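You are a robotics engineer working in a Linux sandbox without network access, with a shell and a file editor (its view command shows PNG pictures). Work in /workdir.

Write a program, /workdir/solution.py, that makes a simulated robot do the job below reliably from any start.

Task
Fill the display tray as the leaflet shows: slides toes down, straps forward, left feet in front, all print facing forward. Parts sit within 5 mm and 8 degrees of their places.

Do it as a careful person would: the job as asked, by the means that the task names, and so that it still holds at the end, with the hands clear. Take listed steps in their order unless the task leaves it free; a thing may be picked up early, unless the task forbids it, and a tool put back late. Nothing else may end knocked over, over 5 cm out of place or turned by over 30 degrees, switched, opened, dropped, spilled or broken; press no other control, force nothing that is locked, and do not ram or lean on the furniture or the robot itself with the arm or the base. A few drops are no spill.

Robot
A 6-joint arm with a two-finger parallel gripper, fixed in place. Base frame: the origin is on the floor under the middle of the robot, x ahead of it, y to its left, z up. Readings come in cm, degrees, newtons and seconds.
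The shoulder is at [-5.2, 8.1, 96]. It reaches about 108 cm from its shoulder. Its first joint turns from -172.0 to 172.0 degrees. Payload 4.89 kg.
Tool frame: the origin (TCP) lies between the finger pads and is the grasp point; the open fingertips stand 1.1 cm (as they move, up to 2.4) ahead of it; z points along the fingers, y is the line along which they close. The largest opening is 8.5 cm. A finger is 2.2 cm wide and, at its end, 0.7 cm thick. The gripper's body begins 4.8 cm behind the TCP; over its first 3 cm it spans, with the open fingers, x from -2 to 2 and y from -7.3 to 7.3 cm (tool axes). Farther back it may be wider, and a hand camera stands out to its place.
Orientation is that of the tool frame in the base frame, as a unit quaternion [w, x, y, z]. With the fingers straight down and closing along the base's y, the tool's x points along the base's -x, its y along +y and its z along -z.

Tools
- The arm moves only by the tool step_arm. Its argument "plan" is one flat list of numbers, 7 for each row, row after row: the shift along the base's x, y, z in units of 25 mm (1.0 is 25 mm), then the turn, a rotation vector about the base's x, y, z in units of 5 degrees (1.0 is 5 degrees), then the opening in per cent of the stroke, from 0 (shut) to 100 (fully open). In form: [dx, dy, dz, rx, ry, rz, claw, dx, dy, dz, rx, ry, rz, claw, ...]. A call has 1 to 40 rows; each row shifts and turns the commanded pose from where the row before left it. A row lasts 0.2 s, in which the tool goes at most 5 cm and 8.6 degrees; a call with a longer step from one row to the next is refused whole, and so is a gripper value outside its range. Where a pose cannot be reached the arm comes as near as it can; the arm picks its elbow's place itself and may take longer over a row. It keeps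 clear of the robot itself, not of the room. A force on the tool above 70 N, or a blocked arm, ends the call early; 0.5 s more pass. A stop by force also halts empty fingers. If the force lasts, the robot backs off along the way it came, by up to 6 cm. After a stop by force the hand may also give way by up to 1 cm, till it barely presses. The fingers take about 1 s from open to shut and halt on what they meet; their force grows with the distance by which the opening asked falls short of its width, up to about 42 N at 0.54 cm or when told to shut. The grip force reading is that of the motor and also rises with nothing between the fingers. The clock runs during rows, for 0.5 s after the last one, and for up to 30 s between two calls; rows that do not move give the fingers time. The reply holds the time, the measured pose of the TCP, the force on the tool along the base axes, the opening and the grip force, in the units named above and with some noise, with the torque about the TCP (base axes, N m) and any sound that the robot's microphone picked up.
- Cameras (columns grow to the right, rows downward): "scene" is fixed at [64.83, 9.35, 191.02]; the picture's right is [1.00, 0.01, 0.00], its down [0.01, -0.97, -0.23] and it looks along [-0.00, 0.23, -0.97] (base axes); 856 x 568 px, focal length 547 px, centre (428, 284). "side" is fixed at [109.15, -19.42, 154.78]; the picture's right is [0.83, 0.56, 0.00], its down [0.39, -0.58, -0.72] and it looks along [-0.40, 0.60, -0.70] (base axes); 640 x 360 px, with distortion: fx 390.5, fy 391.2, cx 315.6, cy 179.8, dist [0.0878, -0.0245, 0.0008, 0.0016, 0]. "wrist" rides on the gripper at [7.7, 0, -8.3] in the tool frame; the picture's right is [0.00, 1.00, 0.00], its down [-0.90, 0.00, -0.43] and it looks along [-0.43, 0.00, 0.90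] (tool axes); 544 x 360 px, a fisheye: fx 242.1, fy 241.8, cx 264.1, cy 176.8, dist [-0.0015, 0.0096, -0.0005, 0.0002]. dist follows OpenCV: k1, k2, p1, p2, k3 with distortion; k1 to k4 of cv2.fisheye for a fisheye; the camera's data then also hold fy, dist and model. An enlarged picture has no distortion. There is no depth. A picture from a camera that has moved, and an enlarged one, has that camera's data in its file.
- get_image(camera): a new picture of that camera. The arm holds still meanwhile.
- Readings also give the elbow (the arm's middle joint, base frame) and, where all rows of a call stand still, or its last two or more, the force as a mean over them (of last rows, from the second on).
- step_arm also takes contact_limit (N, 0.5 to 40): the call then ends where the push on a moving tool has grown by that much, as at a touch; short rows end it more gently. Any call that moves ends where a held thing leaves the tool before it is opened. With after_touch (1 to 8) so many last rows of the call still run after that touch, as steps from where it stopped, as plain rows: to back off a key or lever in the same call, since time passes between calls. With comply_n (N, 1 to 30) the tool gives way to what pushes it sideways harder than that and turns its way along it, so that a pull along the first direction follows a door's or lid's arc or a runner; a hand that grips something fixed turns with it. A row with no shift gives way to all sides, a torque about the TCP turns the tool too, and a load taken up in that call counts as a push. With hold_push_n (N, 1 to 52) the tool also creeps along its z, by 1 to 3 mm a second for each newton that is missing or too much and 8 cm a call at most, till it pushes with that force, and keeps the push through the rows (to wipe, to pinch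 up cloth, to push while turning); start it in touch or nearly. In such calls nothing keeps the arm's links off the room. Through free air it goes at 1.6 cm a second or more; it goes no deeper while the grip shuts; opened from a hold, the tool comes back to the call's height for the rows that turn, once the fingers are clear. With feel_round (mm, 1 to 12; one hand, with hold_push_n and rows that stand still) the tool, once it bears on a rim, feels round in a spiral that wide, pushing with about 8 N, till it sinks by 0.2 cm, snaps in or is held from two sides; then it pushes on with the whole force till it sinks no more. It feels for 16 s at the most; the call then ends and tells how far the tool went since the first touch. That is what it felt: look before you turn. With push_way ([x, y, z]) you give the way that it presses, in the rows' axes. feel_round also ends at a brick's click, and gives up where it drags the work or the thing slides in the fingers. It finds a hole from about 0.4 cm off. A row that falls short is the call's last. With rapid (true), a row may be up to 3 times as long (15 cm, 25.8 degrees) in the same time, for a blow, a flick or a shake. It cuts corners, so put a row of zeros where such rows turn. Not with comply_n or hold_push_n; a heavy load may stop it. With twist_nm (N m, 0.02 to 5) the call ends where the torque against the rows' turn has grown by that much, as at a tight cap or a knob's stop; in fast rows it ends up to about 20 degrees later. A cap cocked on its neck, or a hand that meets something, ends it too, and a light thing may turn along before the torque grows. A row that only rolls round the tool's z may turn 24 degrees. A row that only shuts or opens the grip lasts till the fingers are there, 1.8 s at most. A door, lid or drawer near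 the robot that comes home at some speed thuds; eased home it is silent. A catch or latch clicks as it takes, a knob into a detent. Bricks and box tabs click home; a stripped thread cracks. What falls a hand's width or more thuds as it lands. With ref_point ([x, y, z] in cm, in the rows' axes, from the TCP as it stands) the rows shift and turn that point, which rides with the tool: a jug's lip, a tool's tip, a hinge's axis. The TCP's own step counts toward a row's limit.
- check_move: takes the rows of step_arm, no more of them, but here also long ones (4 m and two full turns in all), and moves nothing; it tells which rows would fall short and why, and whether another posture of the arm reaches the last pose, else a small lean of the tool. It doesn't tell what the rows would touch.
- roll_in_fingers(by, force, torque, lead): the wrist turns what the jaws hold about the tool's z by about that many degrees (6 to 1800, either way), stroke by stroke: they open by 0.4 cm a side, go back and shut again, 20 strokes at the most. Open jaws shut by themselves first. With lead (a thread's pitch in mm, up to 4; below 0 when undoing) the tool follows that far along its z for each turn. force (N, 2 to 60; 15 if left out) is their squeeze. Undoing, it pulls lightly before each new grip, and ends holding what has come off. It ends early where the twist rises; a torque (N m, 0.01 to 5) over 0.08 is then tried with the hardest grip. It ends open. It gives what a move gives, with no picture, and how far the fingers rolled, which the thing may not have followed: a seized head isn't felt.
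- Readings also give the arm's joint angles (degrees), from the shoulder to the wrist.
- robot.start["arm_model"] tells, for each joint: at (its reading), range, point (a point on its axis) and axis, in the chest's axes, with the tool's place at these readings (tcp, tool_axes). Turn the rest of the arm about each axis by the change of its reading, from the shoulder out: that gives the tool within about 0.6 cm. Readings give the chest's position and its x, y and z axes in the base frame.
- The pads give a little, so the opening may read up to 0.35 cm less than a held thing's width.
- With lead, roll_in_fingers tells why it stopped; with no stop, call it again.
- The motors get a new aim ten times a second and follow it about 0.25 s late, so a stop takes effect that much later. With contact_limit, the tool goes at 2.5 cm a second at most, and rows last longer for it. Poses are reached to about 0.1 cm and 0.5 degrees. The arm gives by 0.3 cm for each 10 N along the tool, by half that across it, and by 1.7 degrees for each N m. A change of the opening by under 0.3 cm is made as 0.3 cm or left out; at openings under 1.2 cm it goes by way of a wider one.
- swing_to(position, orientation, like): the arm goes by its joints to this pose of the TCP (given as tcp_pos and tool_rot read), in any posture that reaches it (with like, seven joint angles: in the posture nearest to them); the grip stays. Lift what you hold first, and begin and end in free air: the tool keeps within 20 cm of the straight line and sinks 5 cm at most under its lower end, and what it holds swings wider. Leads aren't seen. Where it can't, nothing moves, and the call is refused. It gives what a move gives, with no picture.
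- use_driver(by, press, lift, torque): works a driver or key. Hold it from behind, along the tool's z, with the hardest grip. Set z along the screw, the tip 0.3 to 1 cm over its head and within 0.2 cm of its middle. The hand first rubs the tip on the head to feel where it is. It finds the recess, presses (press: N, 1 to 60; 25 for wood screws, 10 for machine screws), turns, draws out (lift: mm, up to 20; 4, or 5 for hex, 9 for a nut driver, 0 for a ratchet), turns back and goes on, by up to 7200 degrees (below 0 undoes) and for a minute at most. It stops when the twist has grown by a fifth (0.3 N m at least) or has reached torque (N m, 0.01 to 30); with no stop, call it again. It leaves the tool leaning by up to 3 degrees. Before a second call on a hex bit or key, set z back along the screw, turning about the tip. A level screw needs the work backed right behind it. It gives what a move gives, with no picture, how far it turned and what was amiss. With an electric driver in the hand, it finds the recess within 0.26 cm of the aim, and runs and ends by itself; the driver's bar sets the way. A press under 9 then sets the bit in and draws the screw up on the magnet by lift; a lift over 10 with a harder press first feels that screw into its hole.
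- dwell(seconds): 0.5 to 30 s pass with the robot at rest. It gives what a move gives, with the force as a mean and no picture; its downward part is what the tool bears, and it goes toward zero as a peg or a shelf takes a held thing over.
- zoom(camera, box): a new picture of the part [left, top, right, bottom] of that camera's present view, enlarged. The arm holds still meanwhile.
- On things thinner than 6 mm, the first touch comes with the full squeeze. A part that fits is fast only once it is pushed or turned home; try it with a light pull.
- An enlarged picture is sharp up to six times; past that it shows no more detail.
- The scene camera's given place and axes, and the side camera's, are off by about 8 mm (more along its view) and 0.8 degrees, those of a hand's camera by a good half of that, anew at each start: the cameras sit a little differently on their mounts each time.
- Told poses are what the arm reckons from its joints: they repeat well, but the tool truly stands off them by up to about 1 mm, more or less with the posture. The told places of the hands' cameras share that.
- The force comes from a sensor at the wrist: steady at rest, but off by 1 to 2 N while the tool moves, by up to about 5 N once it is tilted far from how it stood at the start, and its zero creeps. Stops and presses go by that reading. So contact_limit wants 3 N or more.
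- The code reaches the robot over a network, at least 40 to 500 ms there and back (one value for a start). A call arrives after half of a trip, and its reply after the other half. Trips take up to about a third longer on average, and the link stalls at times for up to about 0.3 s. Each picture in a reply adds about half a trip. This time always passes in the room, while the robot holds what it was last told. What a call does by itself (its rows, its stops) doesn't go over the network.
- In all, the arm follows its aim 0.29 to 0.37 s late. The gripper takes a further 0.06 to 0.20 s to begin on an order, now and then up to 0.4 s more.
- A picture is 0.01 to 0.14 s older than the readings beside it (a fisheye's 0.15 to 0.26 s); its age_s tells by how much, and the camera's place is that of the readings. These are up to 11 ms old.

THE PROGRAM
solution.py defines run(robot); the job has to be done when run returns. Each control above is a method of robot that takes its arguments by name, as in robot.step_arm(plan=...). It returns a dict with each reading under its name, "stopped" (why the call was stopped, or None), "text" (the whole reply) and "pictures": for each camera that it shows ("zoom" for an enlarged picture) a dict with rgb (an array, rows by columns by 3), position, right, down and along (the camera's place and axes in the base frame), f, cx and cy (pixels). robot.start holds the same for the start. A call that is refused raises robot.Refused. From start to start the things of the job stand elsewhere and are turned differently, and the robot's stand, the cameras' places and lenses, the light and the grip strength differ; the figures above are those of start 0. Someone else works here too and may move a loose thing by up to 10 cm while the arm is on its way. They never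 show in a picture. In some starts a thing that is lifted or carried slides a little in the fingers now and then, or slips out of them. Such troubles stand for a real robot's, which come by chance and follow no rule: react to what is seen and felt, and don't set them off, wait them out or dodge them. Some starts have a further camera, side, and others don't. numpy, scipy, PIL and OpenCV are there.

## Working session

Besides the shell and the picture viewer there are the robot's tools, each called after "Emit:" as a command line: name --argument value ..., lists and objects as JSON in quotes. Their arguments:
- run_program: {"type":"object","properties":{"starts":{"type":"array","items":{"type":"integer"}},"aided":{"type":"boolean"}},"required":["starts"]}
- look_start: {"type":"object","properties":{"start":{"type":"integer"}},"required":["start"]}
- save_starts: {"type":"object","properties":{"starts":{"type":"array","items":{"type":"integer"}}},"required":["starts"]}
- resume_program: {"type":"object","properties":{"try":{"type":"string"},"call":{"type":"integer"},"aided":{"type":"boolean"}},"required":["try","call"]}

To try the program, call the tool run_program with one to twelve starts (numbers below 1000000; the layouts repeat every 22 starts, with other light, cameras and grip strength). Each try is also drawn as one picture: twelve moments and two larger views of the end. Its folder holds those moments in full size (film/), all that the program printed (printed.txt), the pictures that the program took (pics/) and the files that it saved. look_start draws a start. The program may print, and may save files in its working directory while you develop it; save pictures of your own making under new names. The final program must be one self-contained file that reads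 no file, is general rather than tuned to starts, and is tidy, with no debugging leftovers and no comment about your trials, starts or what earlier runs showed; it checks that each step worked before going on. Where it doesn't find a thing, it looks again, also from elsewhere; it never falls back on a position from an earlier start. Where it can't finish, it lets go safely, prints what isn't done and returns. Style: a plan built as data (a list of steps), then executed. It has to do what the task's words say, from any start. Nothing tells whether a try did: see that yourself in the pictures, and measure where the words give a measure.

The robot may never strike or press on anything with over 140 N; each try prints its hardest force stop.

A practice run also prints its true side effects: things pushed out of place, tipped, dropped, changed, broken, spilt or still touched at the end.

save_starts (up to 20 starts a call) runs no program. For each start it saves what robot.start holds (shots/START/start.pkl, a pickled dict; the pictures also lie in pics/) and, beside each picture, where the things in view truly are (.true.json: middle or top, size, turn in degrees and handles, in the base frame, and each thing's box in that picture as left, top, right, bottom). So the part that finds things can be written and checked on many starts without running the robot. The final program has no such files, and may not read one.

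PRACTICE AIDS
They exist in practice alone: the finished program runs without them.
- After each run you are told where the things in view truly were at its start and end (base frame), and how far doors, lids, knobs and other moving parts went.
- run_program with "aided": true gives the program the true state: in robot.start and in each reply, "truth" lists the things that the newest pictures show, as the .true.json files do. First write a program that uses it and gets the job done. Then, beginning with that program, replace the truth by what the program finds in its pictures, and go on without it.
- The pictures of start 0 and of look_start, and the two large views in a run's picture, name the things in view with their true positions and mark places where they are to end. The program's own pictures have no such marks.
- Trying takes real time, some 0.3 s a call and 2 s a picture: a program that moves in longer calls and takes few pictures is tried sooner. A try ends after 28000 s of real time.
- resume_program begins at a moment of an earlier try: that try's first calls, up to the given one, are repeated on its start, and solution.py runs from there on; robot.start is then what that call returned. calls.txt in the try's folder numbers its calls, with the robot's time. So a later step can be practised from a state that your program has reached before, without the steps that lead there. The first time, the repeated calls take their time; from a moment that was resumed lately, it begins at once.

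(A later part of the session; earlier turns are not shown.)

```bash
cd /workdir && cat src/a_core.py src/c_things.py
```

```text
"""Fill the display tray as the leaflet shows.

The job is the list PLAN at the end of this file. Each step finds its part with the cameras, takes
it, puts it in its place and looks whether it sits there.
Lengths are in cm, angles in degrees, and poses are 4 x 4 matrices in the base frame.
"""
from contextlib import suppress
from dataclasses import dataclass, field, replace
from functools import cache, cached_property
from itertools import product

import cv2
import numpy as np
from numpy.linalg import inv, norm
from scipy.ndimage import map_coordinates, maximum_filter1d
from scipy.spatial.transform import Rotation


class Trouble(Exception):
    """Something did not go as planned."""


class EmptyHand(Trouble):
    """The fingers were told to shut, and hold nothing."""


# ---------------------------------------------------------------------------------------- poses

X, Y, Z = np.eye(3)


def unit(v):
    return v / np.maximum(norm(v, axis=-1, keepdims=True), 1e-9)


def frame(origin, axes):
    pose = np.eye(4)
    pose[:3, :3], pose[:3, 3] = axes, origin
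    return pose


def shift(x=0.0, y=0.0, z=0.0):
    return frame((x, y, z), np.eye(3))


def turn(axis, angle):
    return frame((0, 0, 0), cv2.Rodrigues(np.radians(angle) * np.asarray(axis, float))[0])


def nudge(six):
    """The pose given by a shift and a rotation vector."""
    return shift(*six[:3]) @ turn(six[3:6], 1)


def rotation_vector(pose):
    return Rotation.from_matrix(pose[:3, :3]).as_rotvec(degrees=True)


def apply(pose, points):
    return np.asarray(points, float) @ pose[:3, :3].T + pose[:3, 3]


def about(point, pose):
    """The same change of pose, made about a point."""
    return shift(*point) @ pose @ inv(shift(*point))


def at(pose):
    return pose[:3, 3]


def bearing(v):
    return np.degrees(np.arctan2(v[1], v[0]))


def heading(angle):
    return turn(Z, angle)[:3, 0]


def corners(low, high):
    return np.array(list(product(*zip(low, high))), float)


def span(low, high, step):
    return np.linspace(low, high, int(np.ceil((high - low) / step - 1e-6)) + 1)


def grid(*ranges):
    return np.stack(np.meshgrid(*ranges, indexing="ij"), -1).reshape(-1, len(ranges)).astype(float)


# ------------------------------------------------------------------------------------------ arm

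SHOULDER = np.array([6.0, 0.0, 96.0])            # where the first two axes cross
UPPER_ARM, FOREARM, SIDE_STEP, WRIST, HAND = 42.5, 39.2, 13.4, 10.0, 24.21
JOINT_RANGE = np.array([(-168, 168), (-9, 110), (0, 161), (-63, 270), (20, 160), (-173, 173)])
LINK_RADII = (7.3, 7.3, 5.5, 5.5, 5.5, 5.0)      # round the points along the arm, from the elbow on
STROKE = 8.51
DOWN = turn(Y, 180)                              # fingers down, closing along y, camera toward -x
CAMERA = np.array([7.7, 0.0, -8.26])             # in the tool frame
CAMERA_TILT = 25.5


def solve_arm(tool):
    """Joint angles for a tool pose, the reach to spare, and the points along the arm."""
    along = tool[:3, 2]
    wrist = at(tool) - HAND * along - SHOULDER
    q1 = bearing(wrist) - np.degrees(np.arcsin(min(1, SIDE_STEP / norm(wrist[:2]))))
    out, side = heading(q1), heading(q1 + 90)
    link = unit(np.cross(along, side))
    knuckle = wrist - WRIST * link
    ahead, up = knuckle @ out, knuckle[2]
    stretch = np.hypot(ahead, up)
    q3 = np.arccos(np.clip((stretch**2 - UPPER_ARM**2 - FOREARM**2) / (2 * UPPER_ARM * FOREARM), -1, 1))
    q2 = np.arctan2(ahead, up) - np.arctan2(FOREARM * np.sin(q3), UPPER_ARM + FOREARM * np.cos(q3))
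    q4 = q2 + q3 - np.arctan2(-link[2], link @ out)
    q5 = np.arccos(along @ side)
    q6 = np.arctan2(np.cross(tool[:3, 0], link) @ along, -link @ tool[:3, 0])
    elbow = UPPER_ARM * (np.sin(q2) * out + np.cos(q2) * Z)
    chain = [elbow, knuckle - (SIDE_STEP - 0.7) * side, knuckle + side, knuckle, wrist, wrist + 10 * along]
    return np.r_[q1, np.degrees([q2, q3, q4, q5, q6])], UPPER_ARM + FOREARM - stretch, SHOULDER + chain


def tool_axes(q):
    return (turn(Z, q[0]) @ turn(Y, q[1] + q[2] - q[3]) @ turn(X, 90 - q[4]) @ DOWN @ turn(Z, q[5]))[:3, :3]


def reachable(tool, spare=0.5):
    q, left, _ = solve_arm(tool)
    return left >= spare and bool(np.all((q >= JOINT_RANGE[:, 0]) & (q <= JOINT_RANGE[:, 1])))


def outward(point):
    return unit((point - SHOULDER) * (1, 1, 0))


def drawn_in(tool, spare=1.0):
    """The pose, moved toward the robot as far as the reach asks, or away from it as far as the elbow asks."""
    for _ in range(12):
        q, left, _ = solve_arm(tool)
        if left >= spare and q[1] >= JOINT_RANGE[1, 0]:
            break
        tool = shift(*outward(at(tool)) * (left - spare - 0.05 if left < spare else 2)) @ tool
    return tool


def fingertip(gap):
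    """How far the fingertips stand ahead of the TCP at this opening."""
    return np.sqrt(5.75**2 - (gap / 2 - 0.57) ** 2) - 3.3


def fingertips(gap):
    return corners((-1.1, -gap / 2 - 0.7, fingertip(gap)), (1.1, gap / 2 + 0.7, fingertip(gap)))


def hand_balls(gap):
    """Balls (x, y, z, radius) in the tool frame that cover the gripper and its camera."""
    tip, pad = fingertip(gap), gap / 2
    finger = [(x, pad + 0.35, tip - 0.35, 0.35) for x in (-0.8, 0, 0.8)]
    finger += [(x, pad + 0.6, tip - back, 0.65) for x in (-0.5, 0.5) for back in (1.5, 2.8)]
    finger += [(0, pad + 1.2, tip - 4.2, 1.3), (0, pad + 1.8, tip - 5.6, 1.5)]
    finger += [(x, y, -6.6, 1.6) for x in (-0.5, 0.5) for y in (1.2, 3.3, 4.7 + gap / 9)]
    body = [(0, 0, -9.5, 4.0), (0, 0, -13, 4.2), (4.5, 0, -11.5, 2.2), (8.3, 0, -9.7, 2.7)]
    return np.vstack([finger, np.array(finger) * (1, -1, 1, 1), body])


def distance_to(points, boxes):
    """Each point's distance from the nearest of the boxes (pose, low, high); below 0 inside one."""
    poses, low, high = (np.array(column) for column in zip(*boxes))
    local = (points - poses[:, None, :3, 3]) @ poses[:, :3, :3]
    excess = np.maximum(low[:, None] - local, local - high[:, None])
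    return np.min(norm(np.maximum(excess, 0), axis=2) + np.minimum(excess.max(2), 0), axis=0)


def clearance(tool, balls, boxes):
    """The least distance to the boxes from the arm and from balls that ride on the tool."""
    chain = solve_arm(tool)[2]
    links = np.linspace(chain[:-1], chain[1:], 6).reshape(-1, 3)
    radii = np.r_[balls[:, 3], np.linspace(LINK_RADII[:-1], LINK_RADII[1:], 6).ravel()]
    return np.min(distance_to(np.vstack([apply(tool, balls[:, :3]), links]), boxes) - radii)


def straight(start, goal, step=4.0, angle=6.0):
    """Poses along the straight line, the goal included."""
    rotation = rotation_vector(goal @ inv(start))
    count = int(max(1, np.ceil(norm(at(goal) - at(start)) / step), np.ceil(norm(rotation) / angle)))
    return [frame(at(start) + t * (at(goal) - at(start)), (turn(rotation, t) @ start)[:3, :3])
            for t in np.arange(1, count + 1) / count]


def sweep_round(start, goal):
    """Poses along an arc round the robot, on which the wrist's joints turn evenly."""
    def polar(tool):
        offset = at(tool) - SHOULDER
        return np.r_[bearing(offset), norm(offset[:2]), offset[2], solve_arm(tool)[0]]

    a, b = polar(start), polar(goal)
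    change = abs(b - a)
    turning = change[3] + abs((b - a)[4:7] @ (1, 1, -1)) + change[7] + change[8]
    count = int(max(1, change[0] / 3, norm(change[1:3]) / 3.5, turning / 8) + 1)
    stations = np.linspace(a, b, count + 1)[1:-1]
    return [drawn_in(frame(SHOULDER + s[1] * heading(s[0]) + s[2] * Z, tool_axes(s[3:]))) for s in stations] + [goal]


class Arm:
    """Moves the tool and keeps the newest readings."""

    def __init__(self, robot):
        self.robot = robot
        self._read(robot.start)
        self.gap = min(self.width, STROKE)

    def _read(self, reply):
        w, x, y, z = reply["tool_rot"]
        self.pose = frame(reply["tcp_pos"], Rotation.from_quat([x, y, z, w]).as_matrix())
        self.width = reply["width"]
        self.force = np.array(reply.get("mean force", reply["wrist_force"]), float)
        self.stopped = reply["stopped"]

    def follow(self, poses, touch=None):
        """Go through the poses and come to rest. Returns False if a touch or a stop ended the move early."""
        rows, last = [], self.pose
        for pose in poses:
            for part in straight(last, pose, 4.8, 8.4):
                rows.append((np.r_[(at(part) - at(last)) / 2.5, rotation_vector(part @ inv(last)) / 5], part))
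                last = part
        rows += [(np.zeros(6), last)] * 2
        options = {"contact_limit": float(touch)} if touch else {}
        for first in range(0, len(rows), 40):
            batch = rows[first:first + 40]
            plan = [float(value) for row, _ in batch for value in (*row, 100 * self.gap / STROKE)]
            self._read(self.robot.step_arm(plan=plan, **options))
            if self.gap == 0 and self.width < 0.15:
                raise EmptyHand("it is not in the fingers")
            if self.stopped or norm(at(self.pose) - at(batch[-1][1])) > 0.7:
                return False
        return True

    def settle(self, goal):
        """Go to a pose close by, and take out the error that the readings show."""
        for _ in range(4):
            if norm(at(self.pose) - at(goal)) < 0.04 and norm(rotation_vector(goal @ inv(self.pose))) < 0.25:
                break
            self.follow(straight(self.pose, goal, 1.5))

    def grip(self, gap):
        self.gap = float(np.clip(gap, 0, STROKE))
        self.follow([])
        return self.width

    def load(self):
        """The downward force on the tool, read at rest."""
        self.follow([])
        return -self.force[2]


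# --------------------------------------------------------------------------------------- things

TABLE = 74.0
ON_TABLE = (3, 3, 0, 0, 0, 15)                   # spread of a pose that only slides and turns

# The tray's origin lies on the table under its middle, with x to the right and y to the rear.
TRAY_X, TRAY_Y, WALL, RIM, BACK_RIM, FLOOR = 13.75, 6.1, 0.3, 10.1, 11.3, 0.4
TRAY_PARTS = [corners((-TRAY_X, -TRAY_Y, 0), (TRAY_X, TRAY_Y, RIM)),
              corners((WALL - TRAY_X, TRAY_Y - WALL, 0), (TRAY_X - WALL, TRAY_Y, BACK_RIM))]
TRAY_WALLS = [((-TRAY_X, -TRAY_Y, 0), (TRAY_X, TRAY_Y, FLOOR))]
TRAY_WALLS += [((-TRAY_X, y, 0), (TRAY_X, y + WALL, z))
               for y, z in ((-TRAY_Y, RIM), (5.1, RIM), (TRAY_Y - WALL, BACK_RIM))]
TRAY_WALLS += [((x, -TRAY_Y, 0), (x + WALL, TRAY_Y, RIM)) for x in (-TRAY_X, TRAY_X - WALL)]
TRAY_RIM = np.vstack(
    [strip(np.array([-13, y, z]), np.array([13, y, z]), Y) for y, z in ((-5.95, RIM), (5.25, RIM), (5.95, BACK_RIM))]
    + [strip(np.array([x, -5.6, RIM]), np.array([x, 4.9, RIM]), X, step=0.25) for x in (-13.6, 13.6)])
TRAY_PATTERN = [("blue", z, -13.5, 13.5, -5.9, 5.9, 0.3) for z in (1, RIM)]
TRAY_PATTERN += [("blue", z, -13.5, 13.5, -6.1, -5.8, 0.15) for z in (1, RIM - 0.5)]
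TRAY_PATTERN += [("blue", RIM, *side, 0.1) for side in ((-13.7, -13.4, -6, 6), (13.4, 13.7, -6, 6))]
TRAY_PATTERN += [("blue", BACK_RIM - 0.3, -13.5, 13.5, 5.7, 6.0, 0.1)]
TRAY_PATTERN += [("blue", z, *side, -0.1) for z in (1, RIM) for side in
                 ((-15.5, -14.2, -6, 6), (14.2, 15.5, -6, 6), (-13, 13, -8, -6.6), (-13, 13, 7.2, 8.5))]


def tray_outline(eye):
    return [("blue", outline(TRAY_PARTS, eye, 0.5))]


def tray_rim(eye):
    return [("rim", TRAY_RIM)]


# A slide's origin lies under its middle, with y toward the toe. Rows of a right sole: y, left and right side.
SOLE = np.array([(-7.43, -0.4, 0.4), (-7.2, -1.1, 1.05), (-6.9, -1.55, 1.5), (-6.5, -1.85, 1.8), (-6, -2.05, 2.0),
                 (-5, -2.2, 2.17), (-3, -2.2, 2.2), (-1.3, -2.33, 2.33), (0, -2.55, 2.5), (2, -2.9, 2.78),
                 (3.5, -2.97, 2.8), (5, -2.9, 2.6), (6, -2.62, 2.22), (6.5, -2.35, 1.9), (7, -1.85, 1.4),
                 (7.28, -1.35, 0.9), (7.45, -0.65, 0.25)])


def slide_parts(foot):
    """The heel, the forefoot and the strap as convex parts."""
    rim = np.vstack([SOLE[:, [2, 0]], SOLE[::-1, [1, 0]]])
    inward = unit(np.roll(rim, -1, 0) - np.roll(rim, 1, 0))[:, ::-1] * (-1, 1)
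    spring = 0.055 * np.maximum(rim[:, 1] - 4.3, 0) ** 2
    rings = np.array([np.c_[rim + inset * inward, z + spring] for z, inset in
                      ((0.05, 0.6), (0.45, 0.22), (0.9, 0.02), (1.35, 0), (1.7, 0.13), (1.95, 0.4))])
    arc = np.radians(np.arange(0, 181, 15))
    rise = np.sin(arc) ** 0.8
    strap = np.vstack([np.c_[x + half * np.cos(arc), y + lean * rise, 1.6 + (top - 1.6) * rise]
                       for x, half, y, lean, top in ((0, 2.38, -1.3, 0.45, 4.72), (-0.08, 2.78, 4.1, -0.35, 3.55))])
    parts = [rings[:, rim[:, 1] <= -3].reshape(-1, 3), rings[:, abs(rim[:, 1] + 2) < 1.1].reshape(-1, 3),
             rings[:, rim[:, 1] > -2].reshape(-1, 3), strap]
    return [part * (1 if foot == "right" else -1, 1, 1) for part in parts]


SLIDE_PARTS = {foot: slide_parts(foot) for foot in ("left", "right")}


def slide_pattern(colour):
    inside = [(-1.8, 1.8, -7, -1.5, 0.45), (-2.4, 2.4, -1.5, 6.5, 0.55)]
    outside = [(-3.6, -2.8, -7, -2), (2.8, 3.6, -7, -2), (-4.4, -3.6, 0, 7), (3.6, 4.4, 0, 7), (-2, 2, -9, -8),
               (-2, 2, 8, 9)]
    return [(colour, 1.7, *patch) for patch in inside] + [(colour, 1.7, *patch, -0.12) for patch in outside]


def slide_cues(colour, foot):
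    return lambda eye: [(colour, outline(SLIDE_PARTS[foot], eye))]


def slide_appearance(colour, foot):
    rim = np.vstack([SOLE[[0, 3, 5, 7, 9, 11, 13, 16]][:, [side, 0]] for side in (1, 2)])
    rim = np.c_[rim, np.zeros(len(rim))] * (1 if foot == "right" else -1, 1, 1)
    inside = [0.95 * rim + 0.5 * Z, 0.95 * rim + 1.6 * Z, SLIDE_PARTS[foot][3][2::2] - 0.15 * Z]
    beside = [rim * (1.4, 1.15, 1) + Z, grid([0], [-6, -3, 6.5], [-2, 5]), grid([-3, 3], [1], [-1.5, 5.5])]
    return Appearance([(colour, np.vstack(inside))], [(colour, np.vstack(beside))])


def read_foot(view, pose):
    """How well the print on a slide's heel matches each of the two words."""
    def sharpened(image):
        return image - cv2.GaussianBlur(image, (0, 0), 4)

    heel = sharpened(view.flattened(view.channel("bright"), pose @ shift(0, -5.8, 1.4), 50, 0.04)[::-1])
    match = {}
    for foot, size in (("left", (56, 16)), ("right", (57, 13))):
        word = np.zeros((120, 500), np.uint8)
        cv2.putText(word, foot.upper(), (20, 100), cv2.FONT_HERSHEY_SIMPLEX, 3, 255, 11)
        x, y, w, h = cv2.boundingRect(word)
        word = cv2.resize(word[y:y + h, x:x + w].astype(np.float32), size, interpolation=cv2.INTER_AREA)
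        word = -cv2.GaussianBlur(np.pad(word, ((1, 1), (0, 0))), (0, 0), 0.8)[:, 7:-7]
        match[foot] = cv2.matchTemplate(heel[32:70, 18:83], sharpened(word), cv2.TM_CCOEFF_NORMED).max()
    return match


# Cards, clips and the star stand upright: the origin is the middle of the top edge, x runs along it
# and the print faces -y.
LONG, SHORT, HEADER = 13.4, 5.4, 13.3            # half lengths
DIVIDER_HEIGHT, HEADER_HEIGHT, HOLDER_HEIGHT, STAND = 9.5, 16.55, 2.4, 0.5
CARD_WEIGHT = 0.0012                             # N for each square cm
COLUMN, RACK_PITCH, DIVIDER_Y = 6.8, 3.5, -0.35
LONG_SLOTS, SHORT_SLOTS = [(x, -0.6, -4.7) for x in (-COLUMN, 0, COLUMN)], [(0, -4.8, -8.9)]


def card_ring(half, height, cut):
    """The corners of a card, in order. Those at the top are cut off."""
    side = np.array([(half - cut, 0, 0), (half, 0, -cut), (half, 0, -height)])
    return np.vstack([side, side[::-1] * (-1, 1, 1)])


def card_appearance(ring, slots, front=None):
    """Slots are rows of x and the heights of their two ends."""
    half, _, bottom = ring[2]
    marks = [edge(a, b, Y, 2.2 + half / 12) for a, b in zip(ring, np.roll(ring, -1, 0)) if norm(b - a) > 1]
    marks += [edge((x, 0, a), (x, 0, b), Y, 1.5) for x, a, b in slots]
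    plain = [("plain", grid(half * np.array([-0.88, -0.63, -0.25, 0.25, 0.63, 0.88]), [0],
                            bottom * np.array([0.12, 0.37, 0.63, 0.88])))]
    return Appearance(front or plain, plain, np.vstack(marks))


def card_cues(ring, slots, printed):
    """All the edges of a card that lies in the open."""
    body = np.vstack([ring - 0.15 * Y, ring + 0.15 * Y])
    marks = [strip(np.array([x, 0, a]), np.array([x, 0, b]), X, 0.34, 0.25) for x, a, b in slots]

    def cues(eye):
        return [("hues", np.vstack([outline([body], eye, 0.4), *marks]))] + (header_print(eye) if printed else [])
    return cues


def card_ends(half, eye, top, bottom):
    """Marks along the upright edges of a card, between two heights."""
    marks = outline([corners((-half, -0.15, bottom), (half, 0.15, top))], eye, 0.15)
    return marks[(marks[:, 2] > bottom + 0.01) & (abs(marks[:, 0]) > half - 0.01)]


def divider_cues(half, depth=7.0):
    top = strip(-X * (half - 0.2), X * (half - 0.2), Y)

    def cues(eye):
        marks = [card_ends(half, eye, 0, -depth)]
        if half == LONG and abs(eye[1]) > 6:
            marks += [strip(np.array([x, 0, -1.0]), np.array([x, 0, -3.5]), X, 0.34, 0.3) for x in (-COLUMN, 0, COLUMN)]
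        return [("bright", top), ("hues", np.vstack(marks))]
    return cues


def divider_pattern(half, rows=(0,)):
    height, share = STAND + DIVIDER_HEIGHT, 1 / len(rows)
    patches = [(-half, half, -0.1, 0.1, 1), (-half, half, -0.7, -0.4, -0.5), (-half, half, 0.4, 0.7, -0.5),
               (-half - 2, -half - 0.4, -0.1, 0.1, -0.15), (half + 0.4, half + 2, -0.1, 0.1, -0.15)]
    return [("line", height, x0, x1, y + y0, y + y1, weight * share)
            for y in rows for x0, x1, y0, y1, weight in patches]


HEADER_PATTERN = [("red", 14.2, -6, 6, -0.3, 0.3, 1.2), ("blue", 5.5, -12.5, 12.5, -0.3, 0.3, 0.2),
                  ("blue", 7.2, -12.5, 12.5, -0.3, 0.3, 0.3)]
HEADER_PATTERN += [("grey", z, -12.5, 12.5, -0.2, 0.2, 0.2) for z in (9.9, 12.3, 16.3)]
HEADER_PATTERN += [(name, z, x - 0.5, x + 0.5, -0.3, 0.3, weight) for side in (-1, 1) for name, z, x, weight in
                   (("blue", 7.2, side * 12.4, 0.1), ("blue", 7.2, side * 14, -0.1), ("red", 14.2, side * 8.3, -0.3))]


def wave(height, swing, crest, period):
    x = np.arange(-12.8, 13, 0.4)
    points = np.c_[x, np.full_like(x, -0.15), height + swing * np.cos(2 * np.pi * (x - crest) / period)]
    way = unit(np.gradient(points, axis=0))
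    return np.c_[points, way, np.cross(way, Y)]


HEADER_FRONT = [("grey", grid([-11.5, -9, 9, 11.5], [0], [-1.4, -4, -6.8])),
                ("blue", grid([-12, -7, -2.3, 2.3, 7, 12], [0], [-11, -15.2]))]
HEADER_TOP = strip(-X * 11.8, X * 11.8, Y)
HEADER_WAVES = np.vstack([wave(-8.15, 0.4, 2.2, 8.87), wave(-9.7, 0.3, 5.0, 6.65)])
HEADER_LOGO = np.vstack([edge((-6.6, -0.15, -1.9), (-6.6, -0.15, -4), -X, 0.15),
                         edge((6.65, -0.15, -2.9), (6.65, -0.15, -4), X, 0.15)])


def header_print(eye):
    return [("hues", HEADER_WAVES), ("red", HEADER_LOGO)] if eye[1] < -3.5 else []


def header_cues(eye):
    sides = card_ends(HEADER, eye, -1.3, -10.5)
    return [("hues", np.vstack([HEADER_TOP, sides[sides[:, 2] < -1.4]]))] + header_print(eye)


# The origin of a clip, and of the star, is the top of the block that joins its legs.
CLIP_HALF, CLIP_BLOCK, CLIP_ON_RAIL, RAIL_PITCH, STAR_MIDDLE, STAR_RADIUS = 1.8, 0.4, 4.6, 5.5, 1.85, 2.25


def clip_body(half):
    return np.array([(x, y, z) for x in (-half, half) for y, z in ((-0.35, 0), (0.35, 0), (0.35, -2.2), (-0.35, -3))])


STAR_PARTS = [clip_body(1.0)] + [
    np.array([(r * np.sin(np.radians(a)), y, STAR_MIDDLE + r * np.cos(np.radians(a))) for y in (-0.15, 0.15)
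              for r, a in ((0, 0), (1.75, k - 18), (STAR_RADIUS, k), (1.75, k + 18))]) for k in range(0, 360, 36)]


def clip_parts(colour):
    return STAR_PARTS if colour == "red" else [clip_body(CLIP_HALF)]


def clip_cues(colour):
    return lambda eye: [(colour, outline(clip_parts(colour), eye, 0.12))]


def clip_appearance(colour):
    body, *rays = clip_parts(colour)
    inside, beside = ([body.mean(0) + share * (body - body.mean(0)) for share in shares] for shares in
                      ((0.9, 0.5), ((1.5, 1, 0.6), (1.5, 1, 1.5))))
    if rays:
        ring = np.array([ray[2] for ray in rays]) * (1, 0, 1) - STAR_MIDDLE * Z
        inside.append(0.8 * ring + STAR_MIDDLE * Z)
        beside = [beside[0], 1.3 * ring[ring[:, 2] > -1] + STAR_MIDDLE * Z]
    return Appearance([(colour, np.vstack(inside))], [(colour, np.vstack(beside))])


FRONT, BACK = 1, -1


def clip_pattern(colour, side=FRONT):
    half, top, leg = 1.0 if colour == "red" else CLIP_HALF, CLIP_ON_RAIL, 2.4 if side == FRONT else 1.5
    pattern = [(top - 0.3, 0.2 - half, half - 0.2, -0.2, 0.2, 0.5),
               (top - leg, 0.2 - half, half - 0.2, -0.4, -0.2, 0.5), (top - 4, -half, half, -0.9, -0.4, -0.3)]
    pattern += [(top - 1.5, x - 0.5, x + 0.5, -0.3, 0.1, -0.25) for x in (-half - 0.9, half + 0.9)]
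    if colour == "red":
        pattern += [(top + 3.0, -1, 1, -0.1, 0.1, 0.3), (top + 0.8, -1.5, 1.5, -0.1, 0.1, 0.3)]
    pattern += [(top + (4.6 if colour == "red" else 0), -half, half, 0.9, 1.8, -0.3)]
    return [(colour, z, x0, x1, *sorted((side * y0, side * y1)), weight) for z, x0, x1, y0, y1, weight in pattern]


# The edges of the gap that a seated clip makes in the blue of the wall.
CLIP_GAP = np.vstack([edge((-1.7, -0.35, -3), (1.7, -0.35, -3), Z, 0.12)]
                     + [edge((side * CLIP_HALF, -0.35, -0.7), (side * CLIP_HALF, -0.35, -2.9), -side * X, 0.12)
                        for side in (-1, 1)])

# The leaflet leans back from the middle of its lower edge.
LEAFLET_BOUNDS = [((-22.5, 0.55 * z - 0.5, 0), (22.5, 24, z + 4)) for z in range(0, 25, 4)]
LEAFLET_PATTERN = [("wood", 0, -21, 21, -2.5, -0.5, 1), ("grey", 0, -21, 21, 0.5, 2.5, 1),
                   ("grey", 0, -30, -22.5, 0.5, 2.5, -0.7), ("grey", 0, -21, -17, 0.5, 2.5, 0.4),
                   ("wood", 9, -20, 20, 4, 6, -1), ("blue", 9, -20, 20, 4, 12, 2)]

# Steel plates for another job lie beyond the rack. The origin is the middle of their left edge.
PLATES_BOUNDS = ((-0.5, -24, 0), (30, 24, 2.8))
PLATES_PATTERN = [("grey", 2, 0.5, 3, -14, 14, 1), ("grey", 2, -3.5, -1, -14, 14, -1.3)]

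# What the leaflet shows, in the tray's frame.
COLUMNS = {"pink": -1.5 * COLUMN, "green": -0.5 * COLUMN, "orange": 0.5 * COLUMN, "purple": 1.5 * COLUMN}
SHORT_SIDES = {"left": -1, "middle": 0, "right": 1}
FEET = {"right": (-0.08, 4.82), "left": (0.08, -0.75)}  # where the soles stand in a column: left feet in front
SLOT_Y, SLOT_FLOOR, STAR_X = 5.6, 5.6, 10.1
```

```bash
cd /workdir && cat src/e_parts.py | sed -n 1,480p
```

```text
# ---------------------------------------------------------------------------------------- the tray

def yaw_of(pose):
    return bearing(pose[:3, 0])


def on_table(pose):
    return shift(*at(pose)[:2], TABLE) @ turn(Z, yaw_of(pose))


def face_grip(x, depth, flip=0, lean=0, tilt=0):
    """The tool's pose on an upright flat thing, with the pads on its faces, depth under its top.

    The tool leans within the thing's plane, and tilts out of it.
    """
    tool = shift(x, 0, -depth) @ DOWN @ turn(Z, flip) @ shift(z=-fingertip(0.3))
    return about((x, 0, 0.9 - depth), turn(Y, lean) @ turn(X, tilt)) @ tool


def hook_grip(x, depth, flip, lean, tilt):
    """A tilted grip and its opening: one fingertip comes down on the card's face, and the other passes its edge."""
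    sine, cosine = abs(np.sin(np.radians(tilt))), np.cos(np.radians(tilt))
    bite, extra = depth / cosine**0.75, max(0, abs(tilt) - 35) / 22
    gap = 1.7 + (bite - 0.5) * sine + extra
    tip = shift(0, -np.sign(tilt) * extra / 2, 0.3 * sine - bite / 2 * cosine)
    tool = tip @ DOWN @ turn(Z, flip) @ shift(z=-fingertip(gap))
    return shift(x, 0, -bite / 2) @ turn(Y, lean) @ turn(X, tilt) @ tool, gap


def tipped(pose, pivot, grip, spare=0.5):
    """The pose of an upright thing, tipped forward about a point as far as the arm's reach asks."""
    poses = [pose @ about(pivot, turn(X, angle)) for angle in range(40)]
    return next((pose for pose in poses if solve_arm(pose @ grip)[1] >= spare), poses[-1])


class Tray(Thing):
    def __init__(self, cell):
        super().__init__(cell, *TRAY_WALLS)

    def look(self, azimuth, pitch, distance, radius, roll=0.0, spot=(0, 0, RIM)):
        return self.cell.look(apply(self.pose, spot), yaw_of(self.pose) + 90 + azimuth, pitch, distance, radius, roll)

    def sight(self, view):
        """Take the tray's rough pose from a wide view. Returns whether it shows there."""
        view.camera.balance([view])
        middle = at(view.pose) + view.pose[:3, 2] * (TABLE - at(view.pose)[2]) / view.pose[2, 2]
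        (score, pose), = scan([view], TRAY_PATTERN, middle, 55, bearing(outward(middle)) + np.arange(-180, 0, 4), 0.6)
        self.locate(pose)
        return score > 0.4

    def calibrate(self):
        """Learn from several views of the tray how the hand's camera is mounted. Returns the views if they fit."""
        camera = self.cell.wrist
        views = [self.look(azimuth, pitch, distance, 20, roll) for azimuth, pitch, distance, roll in
                 ((0, 35, 36, 0), (0, 5, 32, 0), (0, 12, 32, -80), (-70, 35, 32, 0), (70, 35, 32, 0))]
        camera.balance(views)
        (_, pose), = scan(views, TRAY_PATTERN, at(self.pose), 12, yaw_of(self.pose) + np.arange(-20, 21, 2), 0.3)
        error = np.zeros(6)

        def placing(values, view):
            return inv(view.told @ nudge(error + values[6:])) @ pose @ nudge(values)

        for cues, reaches in ((tray_outline, (1.5, 1, 0.6, 0.4, 0.3)), (tray_rim, (0.25, 0.2, 0.15, 0.1, 0.1, 0.1))):
            numbers, share = adjust(views, cues, placing, ON_TABLE + (0.5, 0.5, 0.9, 0.6, 0.6, 0.6), reaches)
            pose, error = pose @ nudge(numbers), error + numbers[6:]
        self.locate(pose)
        if share > 0.45:
            camera.error = error
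            return views

    def track(self, *views):
        """Bring the pose up to date. Returns False if the tray is not about where it was."""
        riders = [thing for thing in self.cell.things if thing.base in (self, self.cell.arm)]
        boxes = [box for thing in riders for box in thing.boxes(self.pose)]
        rough = fit(views, unhidden(tray_outline, boxes), self.pose, (0.5, 0.5, 0, 0, 0, 2), (0.8, 0.5, 0.3))[0]
        pose, share = max((fit(views, unhidden(tray_rim, boxes), start, (0.2, 0.2, 0, 0, 0, 1), (0.25, 0.15, 0.1, 0.1))
                           for start in (self.pose, rough)), key=share_of)
        if share > 0.3:
            self.locate(pose)
        return share > 0.3

    def find(self):
        """Look where the tray was last seen, then round that place from other sides."""
        if self.track(self.look(0, 5, 30, 19)):
            return
        last = self.pose
        for azimuth in (0, 40, -40):
            views = [self.look(azimuth, pitch, 44, 30) for pitch in (5, 35)]
            for _, pose in scan(views, TRAY_PATTERN, at(last), 22, yaw_of(last) + np.arange(-46, 47, 2), 0.3, 2):
                self.locate(fit(views, tray_outline, pose, ON_TABLE, (1.5, 1, 0.6))[0])
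                if self.track(self.look(0, 5, 30, 19)):
                    return
                self.locate(last)
        raise Trouble("the tray is not to be found")

    def views(self, angles, distance, radius, spot=(0, 0, RIM)):
        """Views of a spot of the tray, with the tray's pose brought up to date."""
        for _ in range(2):
            views = [self.look(*pair, distance, radius, spot=spot) for pair in angles]
            if self.track(*views):
                break
            self.find()
        return views

    def drag(self, way):
        """Take the tray by its front wall and slide it over the table."""
        cell, wall = self.cell, shift(0, WALL / 2 - TRAY_Y, RIM) @ face_grip(0, 2.2)
        cell.travel(shift(z=5) @ self.pose @ wall, 2.4)
        if not self.track(cell.snap(apply(self.pose, (0, 0, RIM)), 25)) or cell.lower(self.pose @ wall) > 0.5:
            raise Trouble("the fingers did not get onto the tray's wall")
        cell.arm.grip(0)
        cell.go(straight(cell.arm.pose, shift(*way) @ cell.arm.pose, 0.4))
        self.locate(shift(*way) @ self.pose)
        cell.arm.grip(2.4)
        cell.rise(6)
        self.find()


# --------------------------------------------------------------------------------------- the parts

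SLANTS = [(0, np.eye(4))] + [(angle, turn(axis, angle)) for angle in (25, -25, 50, -50, 65, -65) for axis in (X, Y)]


@dataclass(eq=False)
class Hold:
    """A way to take a part: the tool's pose in the part's frame, the opening, and the part's width there."""
    pose: np.ndarray
    gap: float
    width: float = 0.3
    cost: float = 0.0


class Part(Thing):
    """A thing that is found, taken, put on its seat and looked at there.

    One that has fallen, or is not found where it should be, is astray: it is sought in any pose,
    and picked up by whichever of its holds the hand has room for.
    """

    stages = ()                                  # paths of (height over the seat, aim behind it), each after a look
    aims = ((0, 0), (0, 0), (-0.1, 0), (0.1, 0))  # further behind and aside, try by try
    pace = 0.5                                   # of each row on these paths
    release = 1.5                                # by how much the fingers open there
    ends = (-1, 0.5)                             # between which heights over its end the last path has to stop
    tolerance = (0.45, 0.45, 0.5, 7, 7, 7)       # along and about its own axes
    least_share = 0.33                           # of its edges, that has to show on the seat
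    lyings = (np.eye(4),)                        # how it may be laid on the table, the best way first
    caution = 0                                  # how much more the last bit of room round the fingers counts
    firmness = 6                                 # N with which the fingers may push aside what is close beside it
    sag = 1.2                                    # how much higher than planned the table may keep the fingers

    def __init__(self, cell, name, seat, *bounds):
        super().__init__(cell, *bounds)
        self.name, self.tray, self.seat = name, cell.tray, seat
        self.middle = (self.bounds.min((0, 1)) + self.bounds.max((0, 1))) / 2
        self.home = self.hold = None             # where it stood when it was taken, and by which hold
        self.ready = False                       # whether it can go to its seat as it is held
        self.tare = 0.0                          # what the wrist felt before it took the part
        self.astray = self.done = False
        self.tried = []                          # tool poses that it was sought with in vain, or picked up with astray

    @property
    def grip(self):
        return inv(self.local)

    @property
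    def target(self):
        return self.tray.pose @ self.seat

    def locate(self, pose, base=None, astray=False):
        super().locate(pose, base)
        self.astray = astray

    def ease(self):
        return 0.0

    def advance(self):
        """Take the next step toward the seat. Returns whether the part sits well."""
        if self.astray:
            self.rescue()
        elif self.base is None:
            self.take()
        elif self.base is not self.tray and self.ready:
            self.put()
        elif self.base is not self.tray:
            self.set_down()
        elif not self.sits() and not self.astray:
            self.mend()
        return self.done

    def find(self):
        """Look where the part was last seen, then wider and from other sides."""
        if self.pose is not None and self.examine(self.pose):
            return
        for views in self.cell.lookouts(self):
            if any(self.examine(pose) for pose in self.candidates(views)):
                return
        self.astray = self.pose is not None
        raise Trouble("it is not to be found")

    def in_sight(self, cues, pose):
        """The cues, without what other things hide of the part at this pose."""
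        return unhidden(cues, self.cell.obstacles(self, seen_from=pose))

    def approach(self, tool, gap):
        """Come in along the fingers, gently."""
        arm, start = self.cell.arm, drawn_in(tool @ shift(z=-5), 0.5)
        self.cell.travel(start, gap)
        self.tare = arm.load()
        arm.follow(straight(start, tool, 0.5), touch=self.firmness)
        if norm(at(arm.pose) - at(tool)) > 0.6:
            arm.follow(straight(arm.pose, start, 1.0))
            raise Trouble("the fingers met something on their way to it")

    def seize(self, hold, ready):
        self.hold, self.ready = hold, ready
        self.locate(self.pose, self.cell.arm)
        self.cell.arm.grip(0)

    def goal(self, height, behind=0.0, aside=0.0):
        """The tool's pose that has the held part this far over and behind its seat, and along its own x."""
        return shift(*(height * Z + behind * self.tray.pose[:3, 1])) @ self.target @ shift(aside) @ self.grip

    @property
    def entry(self):
        return self.goal(*self.stages[0][0])

    def bring(self):
        self.cell.travel(drawn_in(self.entry, 0.5))

    def put(self):
        """Lower the part to its seat. Where it catches, lift it, look again and aim a little differently."""
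        self.bring()
        for aim in self.aims:
            if all(self.feed(stage, *aim) for stage in self.stages):
                return self.let_go(self.target, self.tray)
            self.back_out()
        self.ready = False
        raise Trouble("it catches on its way in")

    def back_out(self):
        self.cell.rise(max(0, (at(self.entry) - at(self.cell.arm.pose))[2]), 1.0)

    def feed(self, stage, further, aside):
        self.align()
        start, *path = (self.goal(height, behind + further, aside) for height, behind in stage)
        self.cell.arm.settle(start)
        low, high = self.ends if stage is self.stages[-1] else Part.ends
        return low < self.cell.lower(*path, step=self.pace) < high

    def let_go(self, pose, base=None):
        self.cell.arm.grip(self.hold.width + self.release)
        self.locate(pose, base)
        self.cell.rise(6.5)

    def judge(self, views):
        """Measure the part on its seat, and note whether it sits well. Returns its pose and the share that shows."""
        pose, share = self.measure(views)
        error = inv(self.target) @ pose
        self.done = share > self.least_share and all(abs(np.r_[at(error), rotation_vector(error)]) < self.tolerance)
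        return pose, share

    def sits(self):
        """Look at the part on its seat, and tell whether it sits well."""
        spot = np.maximum(at(self.seat), (-99, -99, RIM))
        pose, share = self.judge(self.tray.views(self.checks, 28, 18, spot))
        if self.done or share > (0.7 if self.astray else self.least_share):
            self.locate(pose, self.tray)
        else:
            self.locate(self.pose, astray=True)
        return self.done

    def seize_seated(self):
        hold = max(self.mendings, key=lambda hold: reachable(self.pose @ hold.pose, 0))
        self.approach(self.pose @ hold.pose, hold.gap)
        self.seize(hold, True)

    def mend(self):
        """Lift out a part that is only nearly seated, to put it in again."""
        self.seize_seated()
        self.cell.rise(self.stages[0][0][0], 1.0)

    def rescue(self):
        """See whether the part has fallen onto its seat or back to where it stood. If not, seek it and pick it up."""
        def near(pose):
            return pose is not None and norm((at(pose) - at(self.pose))[:2]) < 8

        if near(self.target):
            self.sits()
        if not self.astray or near(self.home) and self.examine(self.home):
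            return
        self.tray.find()
        self.hunt()
        if self.lies_well():
            return
        hold, tool = self.best_hold()
        self.tried.append(tool)
        self.approach(tool, hold.gap)
        self.pick_up(hold)

    def pick_up(self, hold):
        self.seize(hold, False)
        self.cell.rise(4, 0.5)

    def lies_well(self):
        return False

    def hunt(self):
        """Find the part round the place where it was lost, however it lies."""
        cell, size = self.cell, norm(self.bounds.max((0, 1)) - self.middle)
        seeds = [shift(z=-share * self.height_at(self.pose)) @ self.pose for share in (0, 0.4, 0.8, 1.2)]
        spot = np.r_[apply(self.pose, self.middle)[:2], TABLE + 5]
        flips = [about(self.middle, turn(*flip)) for flip in ((X, 0), (X, 180), (Y, 180), (Z, 180), (Y, 90), (Y, -90))]
        boxes = cell.obstacles(self)
        decoys = [box for part in cell.parts.values() if part is not self and part.pose is not None
                  and self.colour and part.colour == self.colour for box in part.boxes()] + cell.leaflet.boxes()
        for azimuths, distance, radius in (((-100, -45, 0, 45, 100), 40, 24), ((-70, 0, 20, 70), 48, 40)):
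            wide = cell.look_about(spot, azimuths, 40, distance, radius)
            for rough in Hunt(self.appearance, wide, boxes, decoys).best(seeds, 2):
                views = cell.look_about(apply(rough, self.middle), (80, 10, 0, -80), 42, 20 + size, 3 + 1.2 * size)
                hunt = Hunt(self.appearance, views, boxes, decoys)
                poses = hunt.best([rough @ flip for flip in flips], 3)
                fits = [fit(views, self.in_sight(self.loose_cues, pose), pose, (1, 1, 1, 8, 8, 8))
                        for pose in [rough, *poses[1:]] + [poses[0] @ flip for flip in flips]]
                pose, share = max(fits, key=lambda item: item[1] + hunt.score(item[0][None])[0])
                if share > (0.45 if hunt.score(pose[None])[0] > 0.1 else 0.9):
                    return self.locate(pose, astray=True)
        raise Trouble("it is not to be found")

    def leaves_room(self, grip, gap):
        """Whether the open hand stays clear of the part itself."""
        balls = hand_balls(gap)
        return all(distance_to(apply(grip, balls[:, :3]), [(np.eye(4), *box) for box in self.bounds]) > balls[:, 3])

    def times_tried(self, tool):
        return sum(norm(at(tool) - at(other)) < 3 and tool[:3, 2] @ other[:3, 2] > 0.9 for other in self.tried)

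    def costs(self):
        return [hold.cost for hold in self.holds]

    def best_hold(self):
        """The hold for which the hand has most room, and the tool's pose for it."""
        def worth(room):
            return room + self.caution * min(room, 0.3)

        cell, options = self.cell, []
        for hold, cost in zip(self.holds, self.costs()):
            tool = self.pose @ hold.pose
            if tool[2, 2] > -0.25 or not reachable(tool) or (rise := dip(tool, hold.gap, hold.width)) > self.sag:
                continue
            tool = shift(z=rise) @ tool
            options.append((cost + 0.6 * (1 + tool[2, 2]) + 0.3 * rise + 0.5 * self.times_tried(tool), hold, tool))
        best = (-99, None, None)
        for cost, hold, tool in sorted(options, key=lambda option: option[0]):
            way = [(pose, hold.gap) for pose in (tool, tool @ shift(z=-2.5), tool @ shift(z=-5))]
            way += [(tool, gap) for gap in span(hold.width, hold.gap, 0.8)[:-1]]
            room = 0.8
            for pose, gap in way + [(shift(z=4) @ way[2][0], hold.gap)]:
                if worth(room) - cost > best[0]:
                    room = min(room, cell.room(drawn_in(pose, 0.5), gap, self))
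            if room > -0.6 and worth(room) - cost > best[0]:
                best = (worth(room) - cost, hold, tool)
        if best[1] is None:
            raise Trouble("the hand has no room to take it")
        return best[1:]

    def laid(self, grip):
        """The (cost, pose) of each way to lay the part down from this grip; from a slanting one it topples flat."""
        ways = [(3 * rank + abs(angle) / 70, slant @ lying @ shift(*-self.middle))
                for rank, lying in enumerate(self.lyings) for angle, slant in SLANTS]
        return [(cost, pose) for cost, pose in ways if (pose @ grip)[2, 2] < -0.3 and apply(pose @ grip, CAMERA)[2] > 3]

    def footings(self):
        return self.cell.bare_spots(self)

    def suits_next_hold(self, spot):
        return True

    def rest(self):
        """A pose on bare table in which the hand can leave the part."""
        spots = self.footings()
        spots = sorted(spots[::1 + len(spots) // 600], key=self.suits_next_hold, reverse=True)
        for (_, laid), spot in product(self.laid(self.grip), spots):
            pose = shift(z=-self.height_at(spot @ laid)) @ spot @ laid
            rise = dip(pose @ self.grip, self.hold.gap)
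            if rise < 1.5 and self.cell.room(shift(z=rise) @ pose @ self.grip, self.hold.gap) > 1.5:
                return shift(z=rise) @ pose
        raise Trouble("there is no room to lay it down")

    def lay(self, pose):
        cell = self.cell
        cell.travel(drawn_in(shift(z=4) @ pose @ self.grip, 0.5))
        cell.lower(pose @ self.grip, limit=4)
        self.open_and_leave(pose)

    def open_and_leave(self, pose):
        arm = self.cell.arm
        arm.grip(self.hold.gap)
        self.locate(pose)
        self.cell.go([drawn_in(tool, 0.5) for tool in straight(arm.pose, arm.pose @ shift(z=-6), 1.5)])


class Upright(Part):
    """A flat part that stands upright in a holder and is pinched by its faces."""

    checks = ((0, 5), (25, 45))
    play = (0.05, 0.2, 0.05, 0, 0.3, 0.5)        # how far it may seem to lie off its grip

    def __init__(self, cell, name, seat, holder, *bounds):
        super().__init__(cell, name, seat, *bounds)
        self.holder, self.half, self.height = holder, self.bounds[..., 0].max(), -self.bounds[..., 2].min()

    def take(self):
        self.find()
        cell, grip, self.home = self.cell, self.usual.pose, self.pose
        fingers = at(grip @ shift(z=fingertip(0.3)))
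        cell.travel(tipped(shift(z=4.5) @ self.pose, fingers, grip) @ grip, self.usual.gap)
        view = cell.snap(at(self.pose), 9)
        pose, share = fit([view], self.cues, self.pose, (0.1, 0.5, 0, 0, 0, 1), (0.4, 0.3, 0.2, 0.12))
        if share < 0.4:
            raise Trouble("it has moved")
        if cell.lower(tipped(pose, fingers, grip) @ grip) > 0.5:
            raise Trouble("the fingers met something over it")
        self.locate(tipped(pose, (0, -1.8, TABLE - at(pose)[2]), grip, 1.3))
        cell.go(straight(cell.arm.pose, self.pose @ grip, 0.5, 1.5))
        self.seize(self.usual, True)
        cell.go(straight(cell.arm.pose, cell.arm.pose @ shift(z=-3), 1.0))

    def seize(self, hold, ready):
        """Pads on its faces turn the part square to themselves, and bring it to the middle."""
        super().seize(hold, ready)
        if hold.width < 1:
            axis = np.cross(self.local[:3, 1] * np.sign(self.local[1, 1]), Y)
            self.local = about((0, 0, 1.5), turn(unit(axis), np.degrees(np.arcsin(norm(axis))))) @ self.local
            self.local[1, 3] = 0

    def align(self):
        """Measure the held part and the tray in one picture, so that the camera's errors cancel."""
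        view = self.cell.snap(at(self.pose) - self.height * Z, 30)
        if not self.tray.track(view):
            raise Trouble("the tray has moved")
        local, share = fit([view], self.held_cues, self.local, self.play, (0.3, 0.2, 0.12, 0.08), held=True)
        self.local = local if share > 0.4 else self.local


# --------------------------------------------------------------------------------------- the cards

class Card(Upright):
    LEANS, TILTS = (0, 25, -25, 45, -45), (0, 18, -18, 35, -35, 50, -50)
    colour, caution, sag, ends = None, 3, 0.15, (-1, 3)
    aims = ((0, 0), (0, 0.25), (0, -0.25), (-0.1, 0), (0.1, 0))

    def __init__(self, cell, name, seat, holder, ring, slots, front=None):
        half, _, bottom = ring[2]
        super().__init__(cell, name, seat, holder, ((-half, -0.2, bottom), (half, 0.2, 0)))
        self.appearance, self.loose_cues = card_appearance(ring, slots, front), card_cues(ring, slots, bool(front))
        self.footprint, self.mendings = (2 * half + 2, 5), [self.usual]

    @property
    def least_share(self):
        """One edge of a card that has fallen flat on the tray can look like the top of a seated one."""
        return 0.7 if self.astray else 0.47

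    def stand(self, pose):
        self.locate(pose)
        self.holder.locate(on_table(pose))

    def measure(self, views):
        return fit(views, self.seated_cues, self.target, (0.5, 0.5, 0.5, 4, 4, 4))

    def rim(self, side):
        """The middle of the edge this many degrees round from the top, half its length, and the way across."""
        half, across = (self.half, self.height) if side % 180 == 0 else (self.height / 2, 2 * self.half)
        return shift(z=-self.height / 2) @ turn(Y, side) @ shift(z=across / 2), half, across

    @cached_property
    def holds(self):
        holds = []
```

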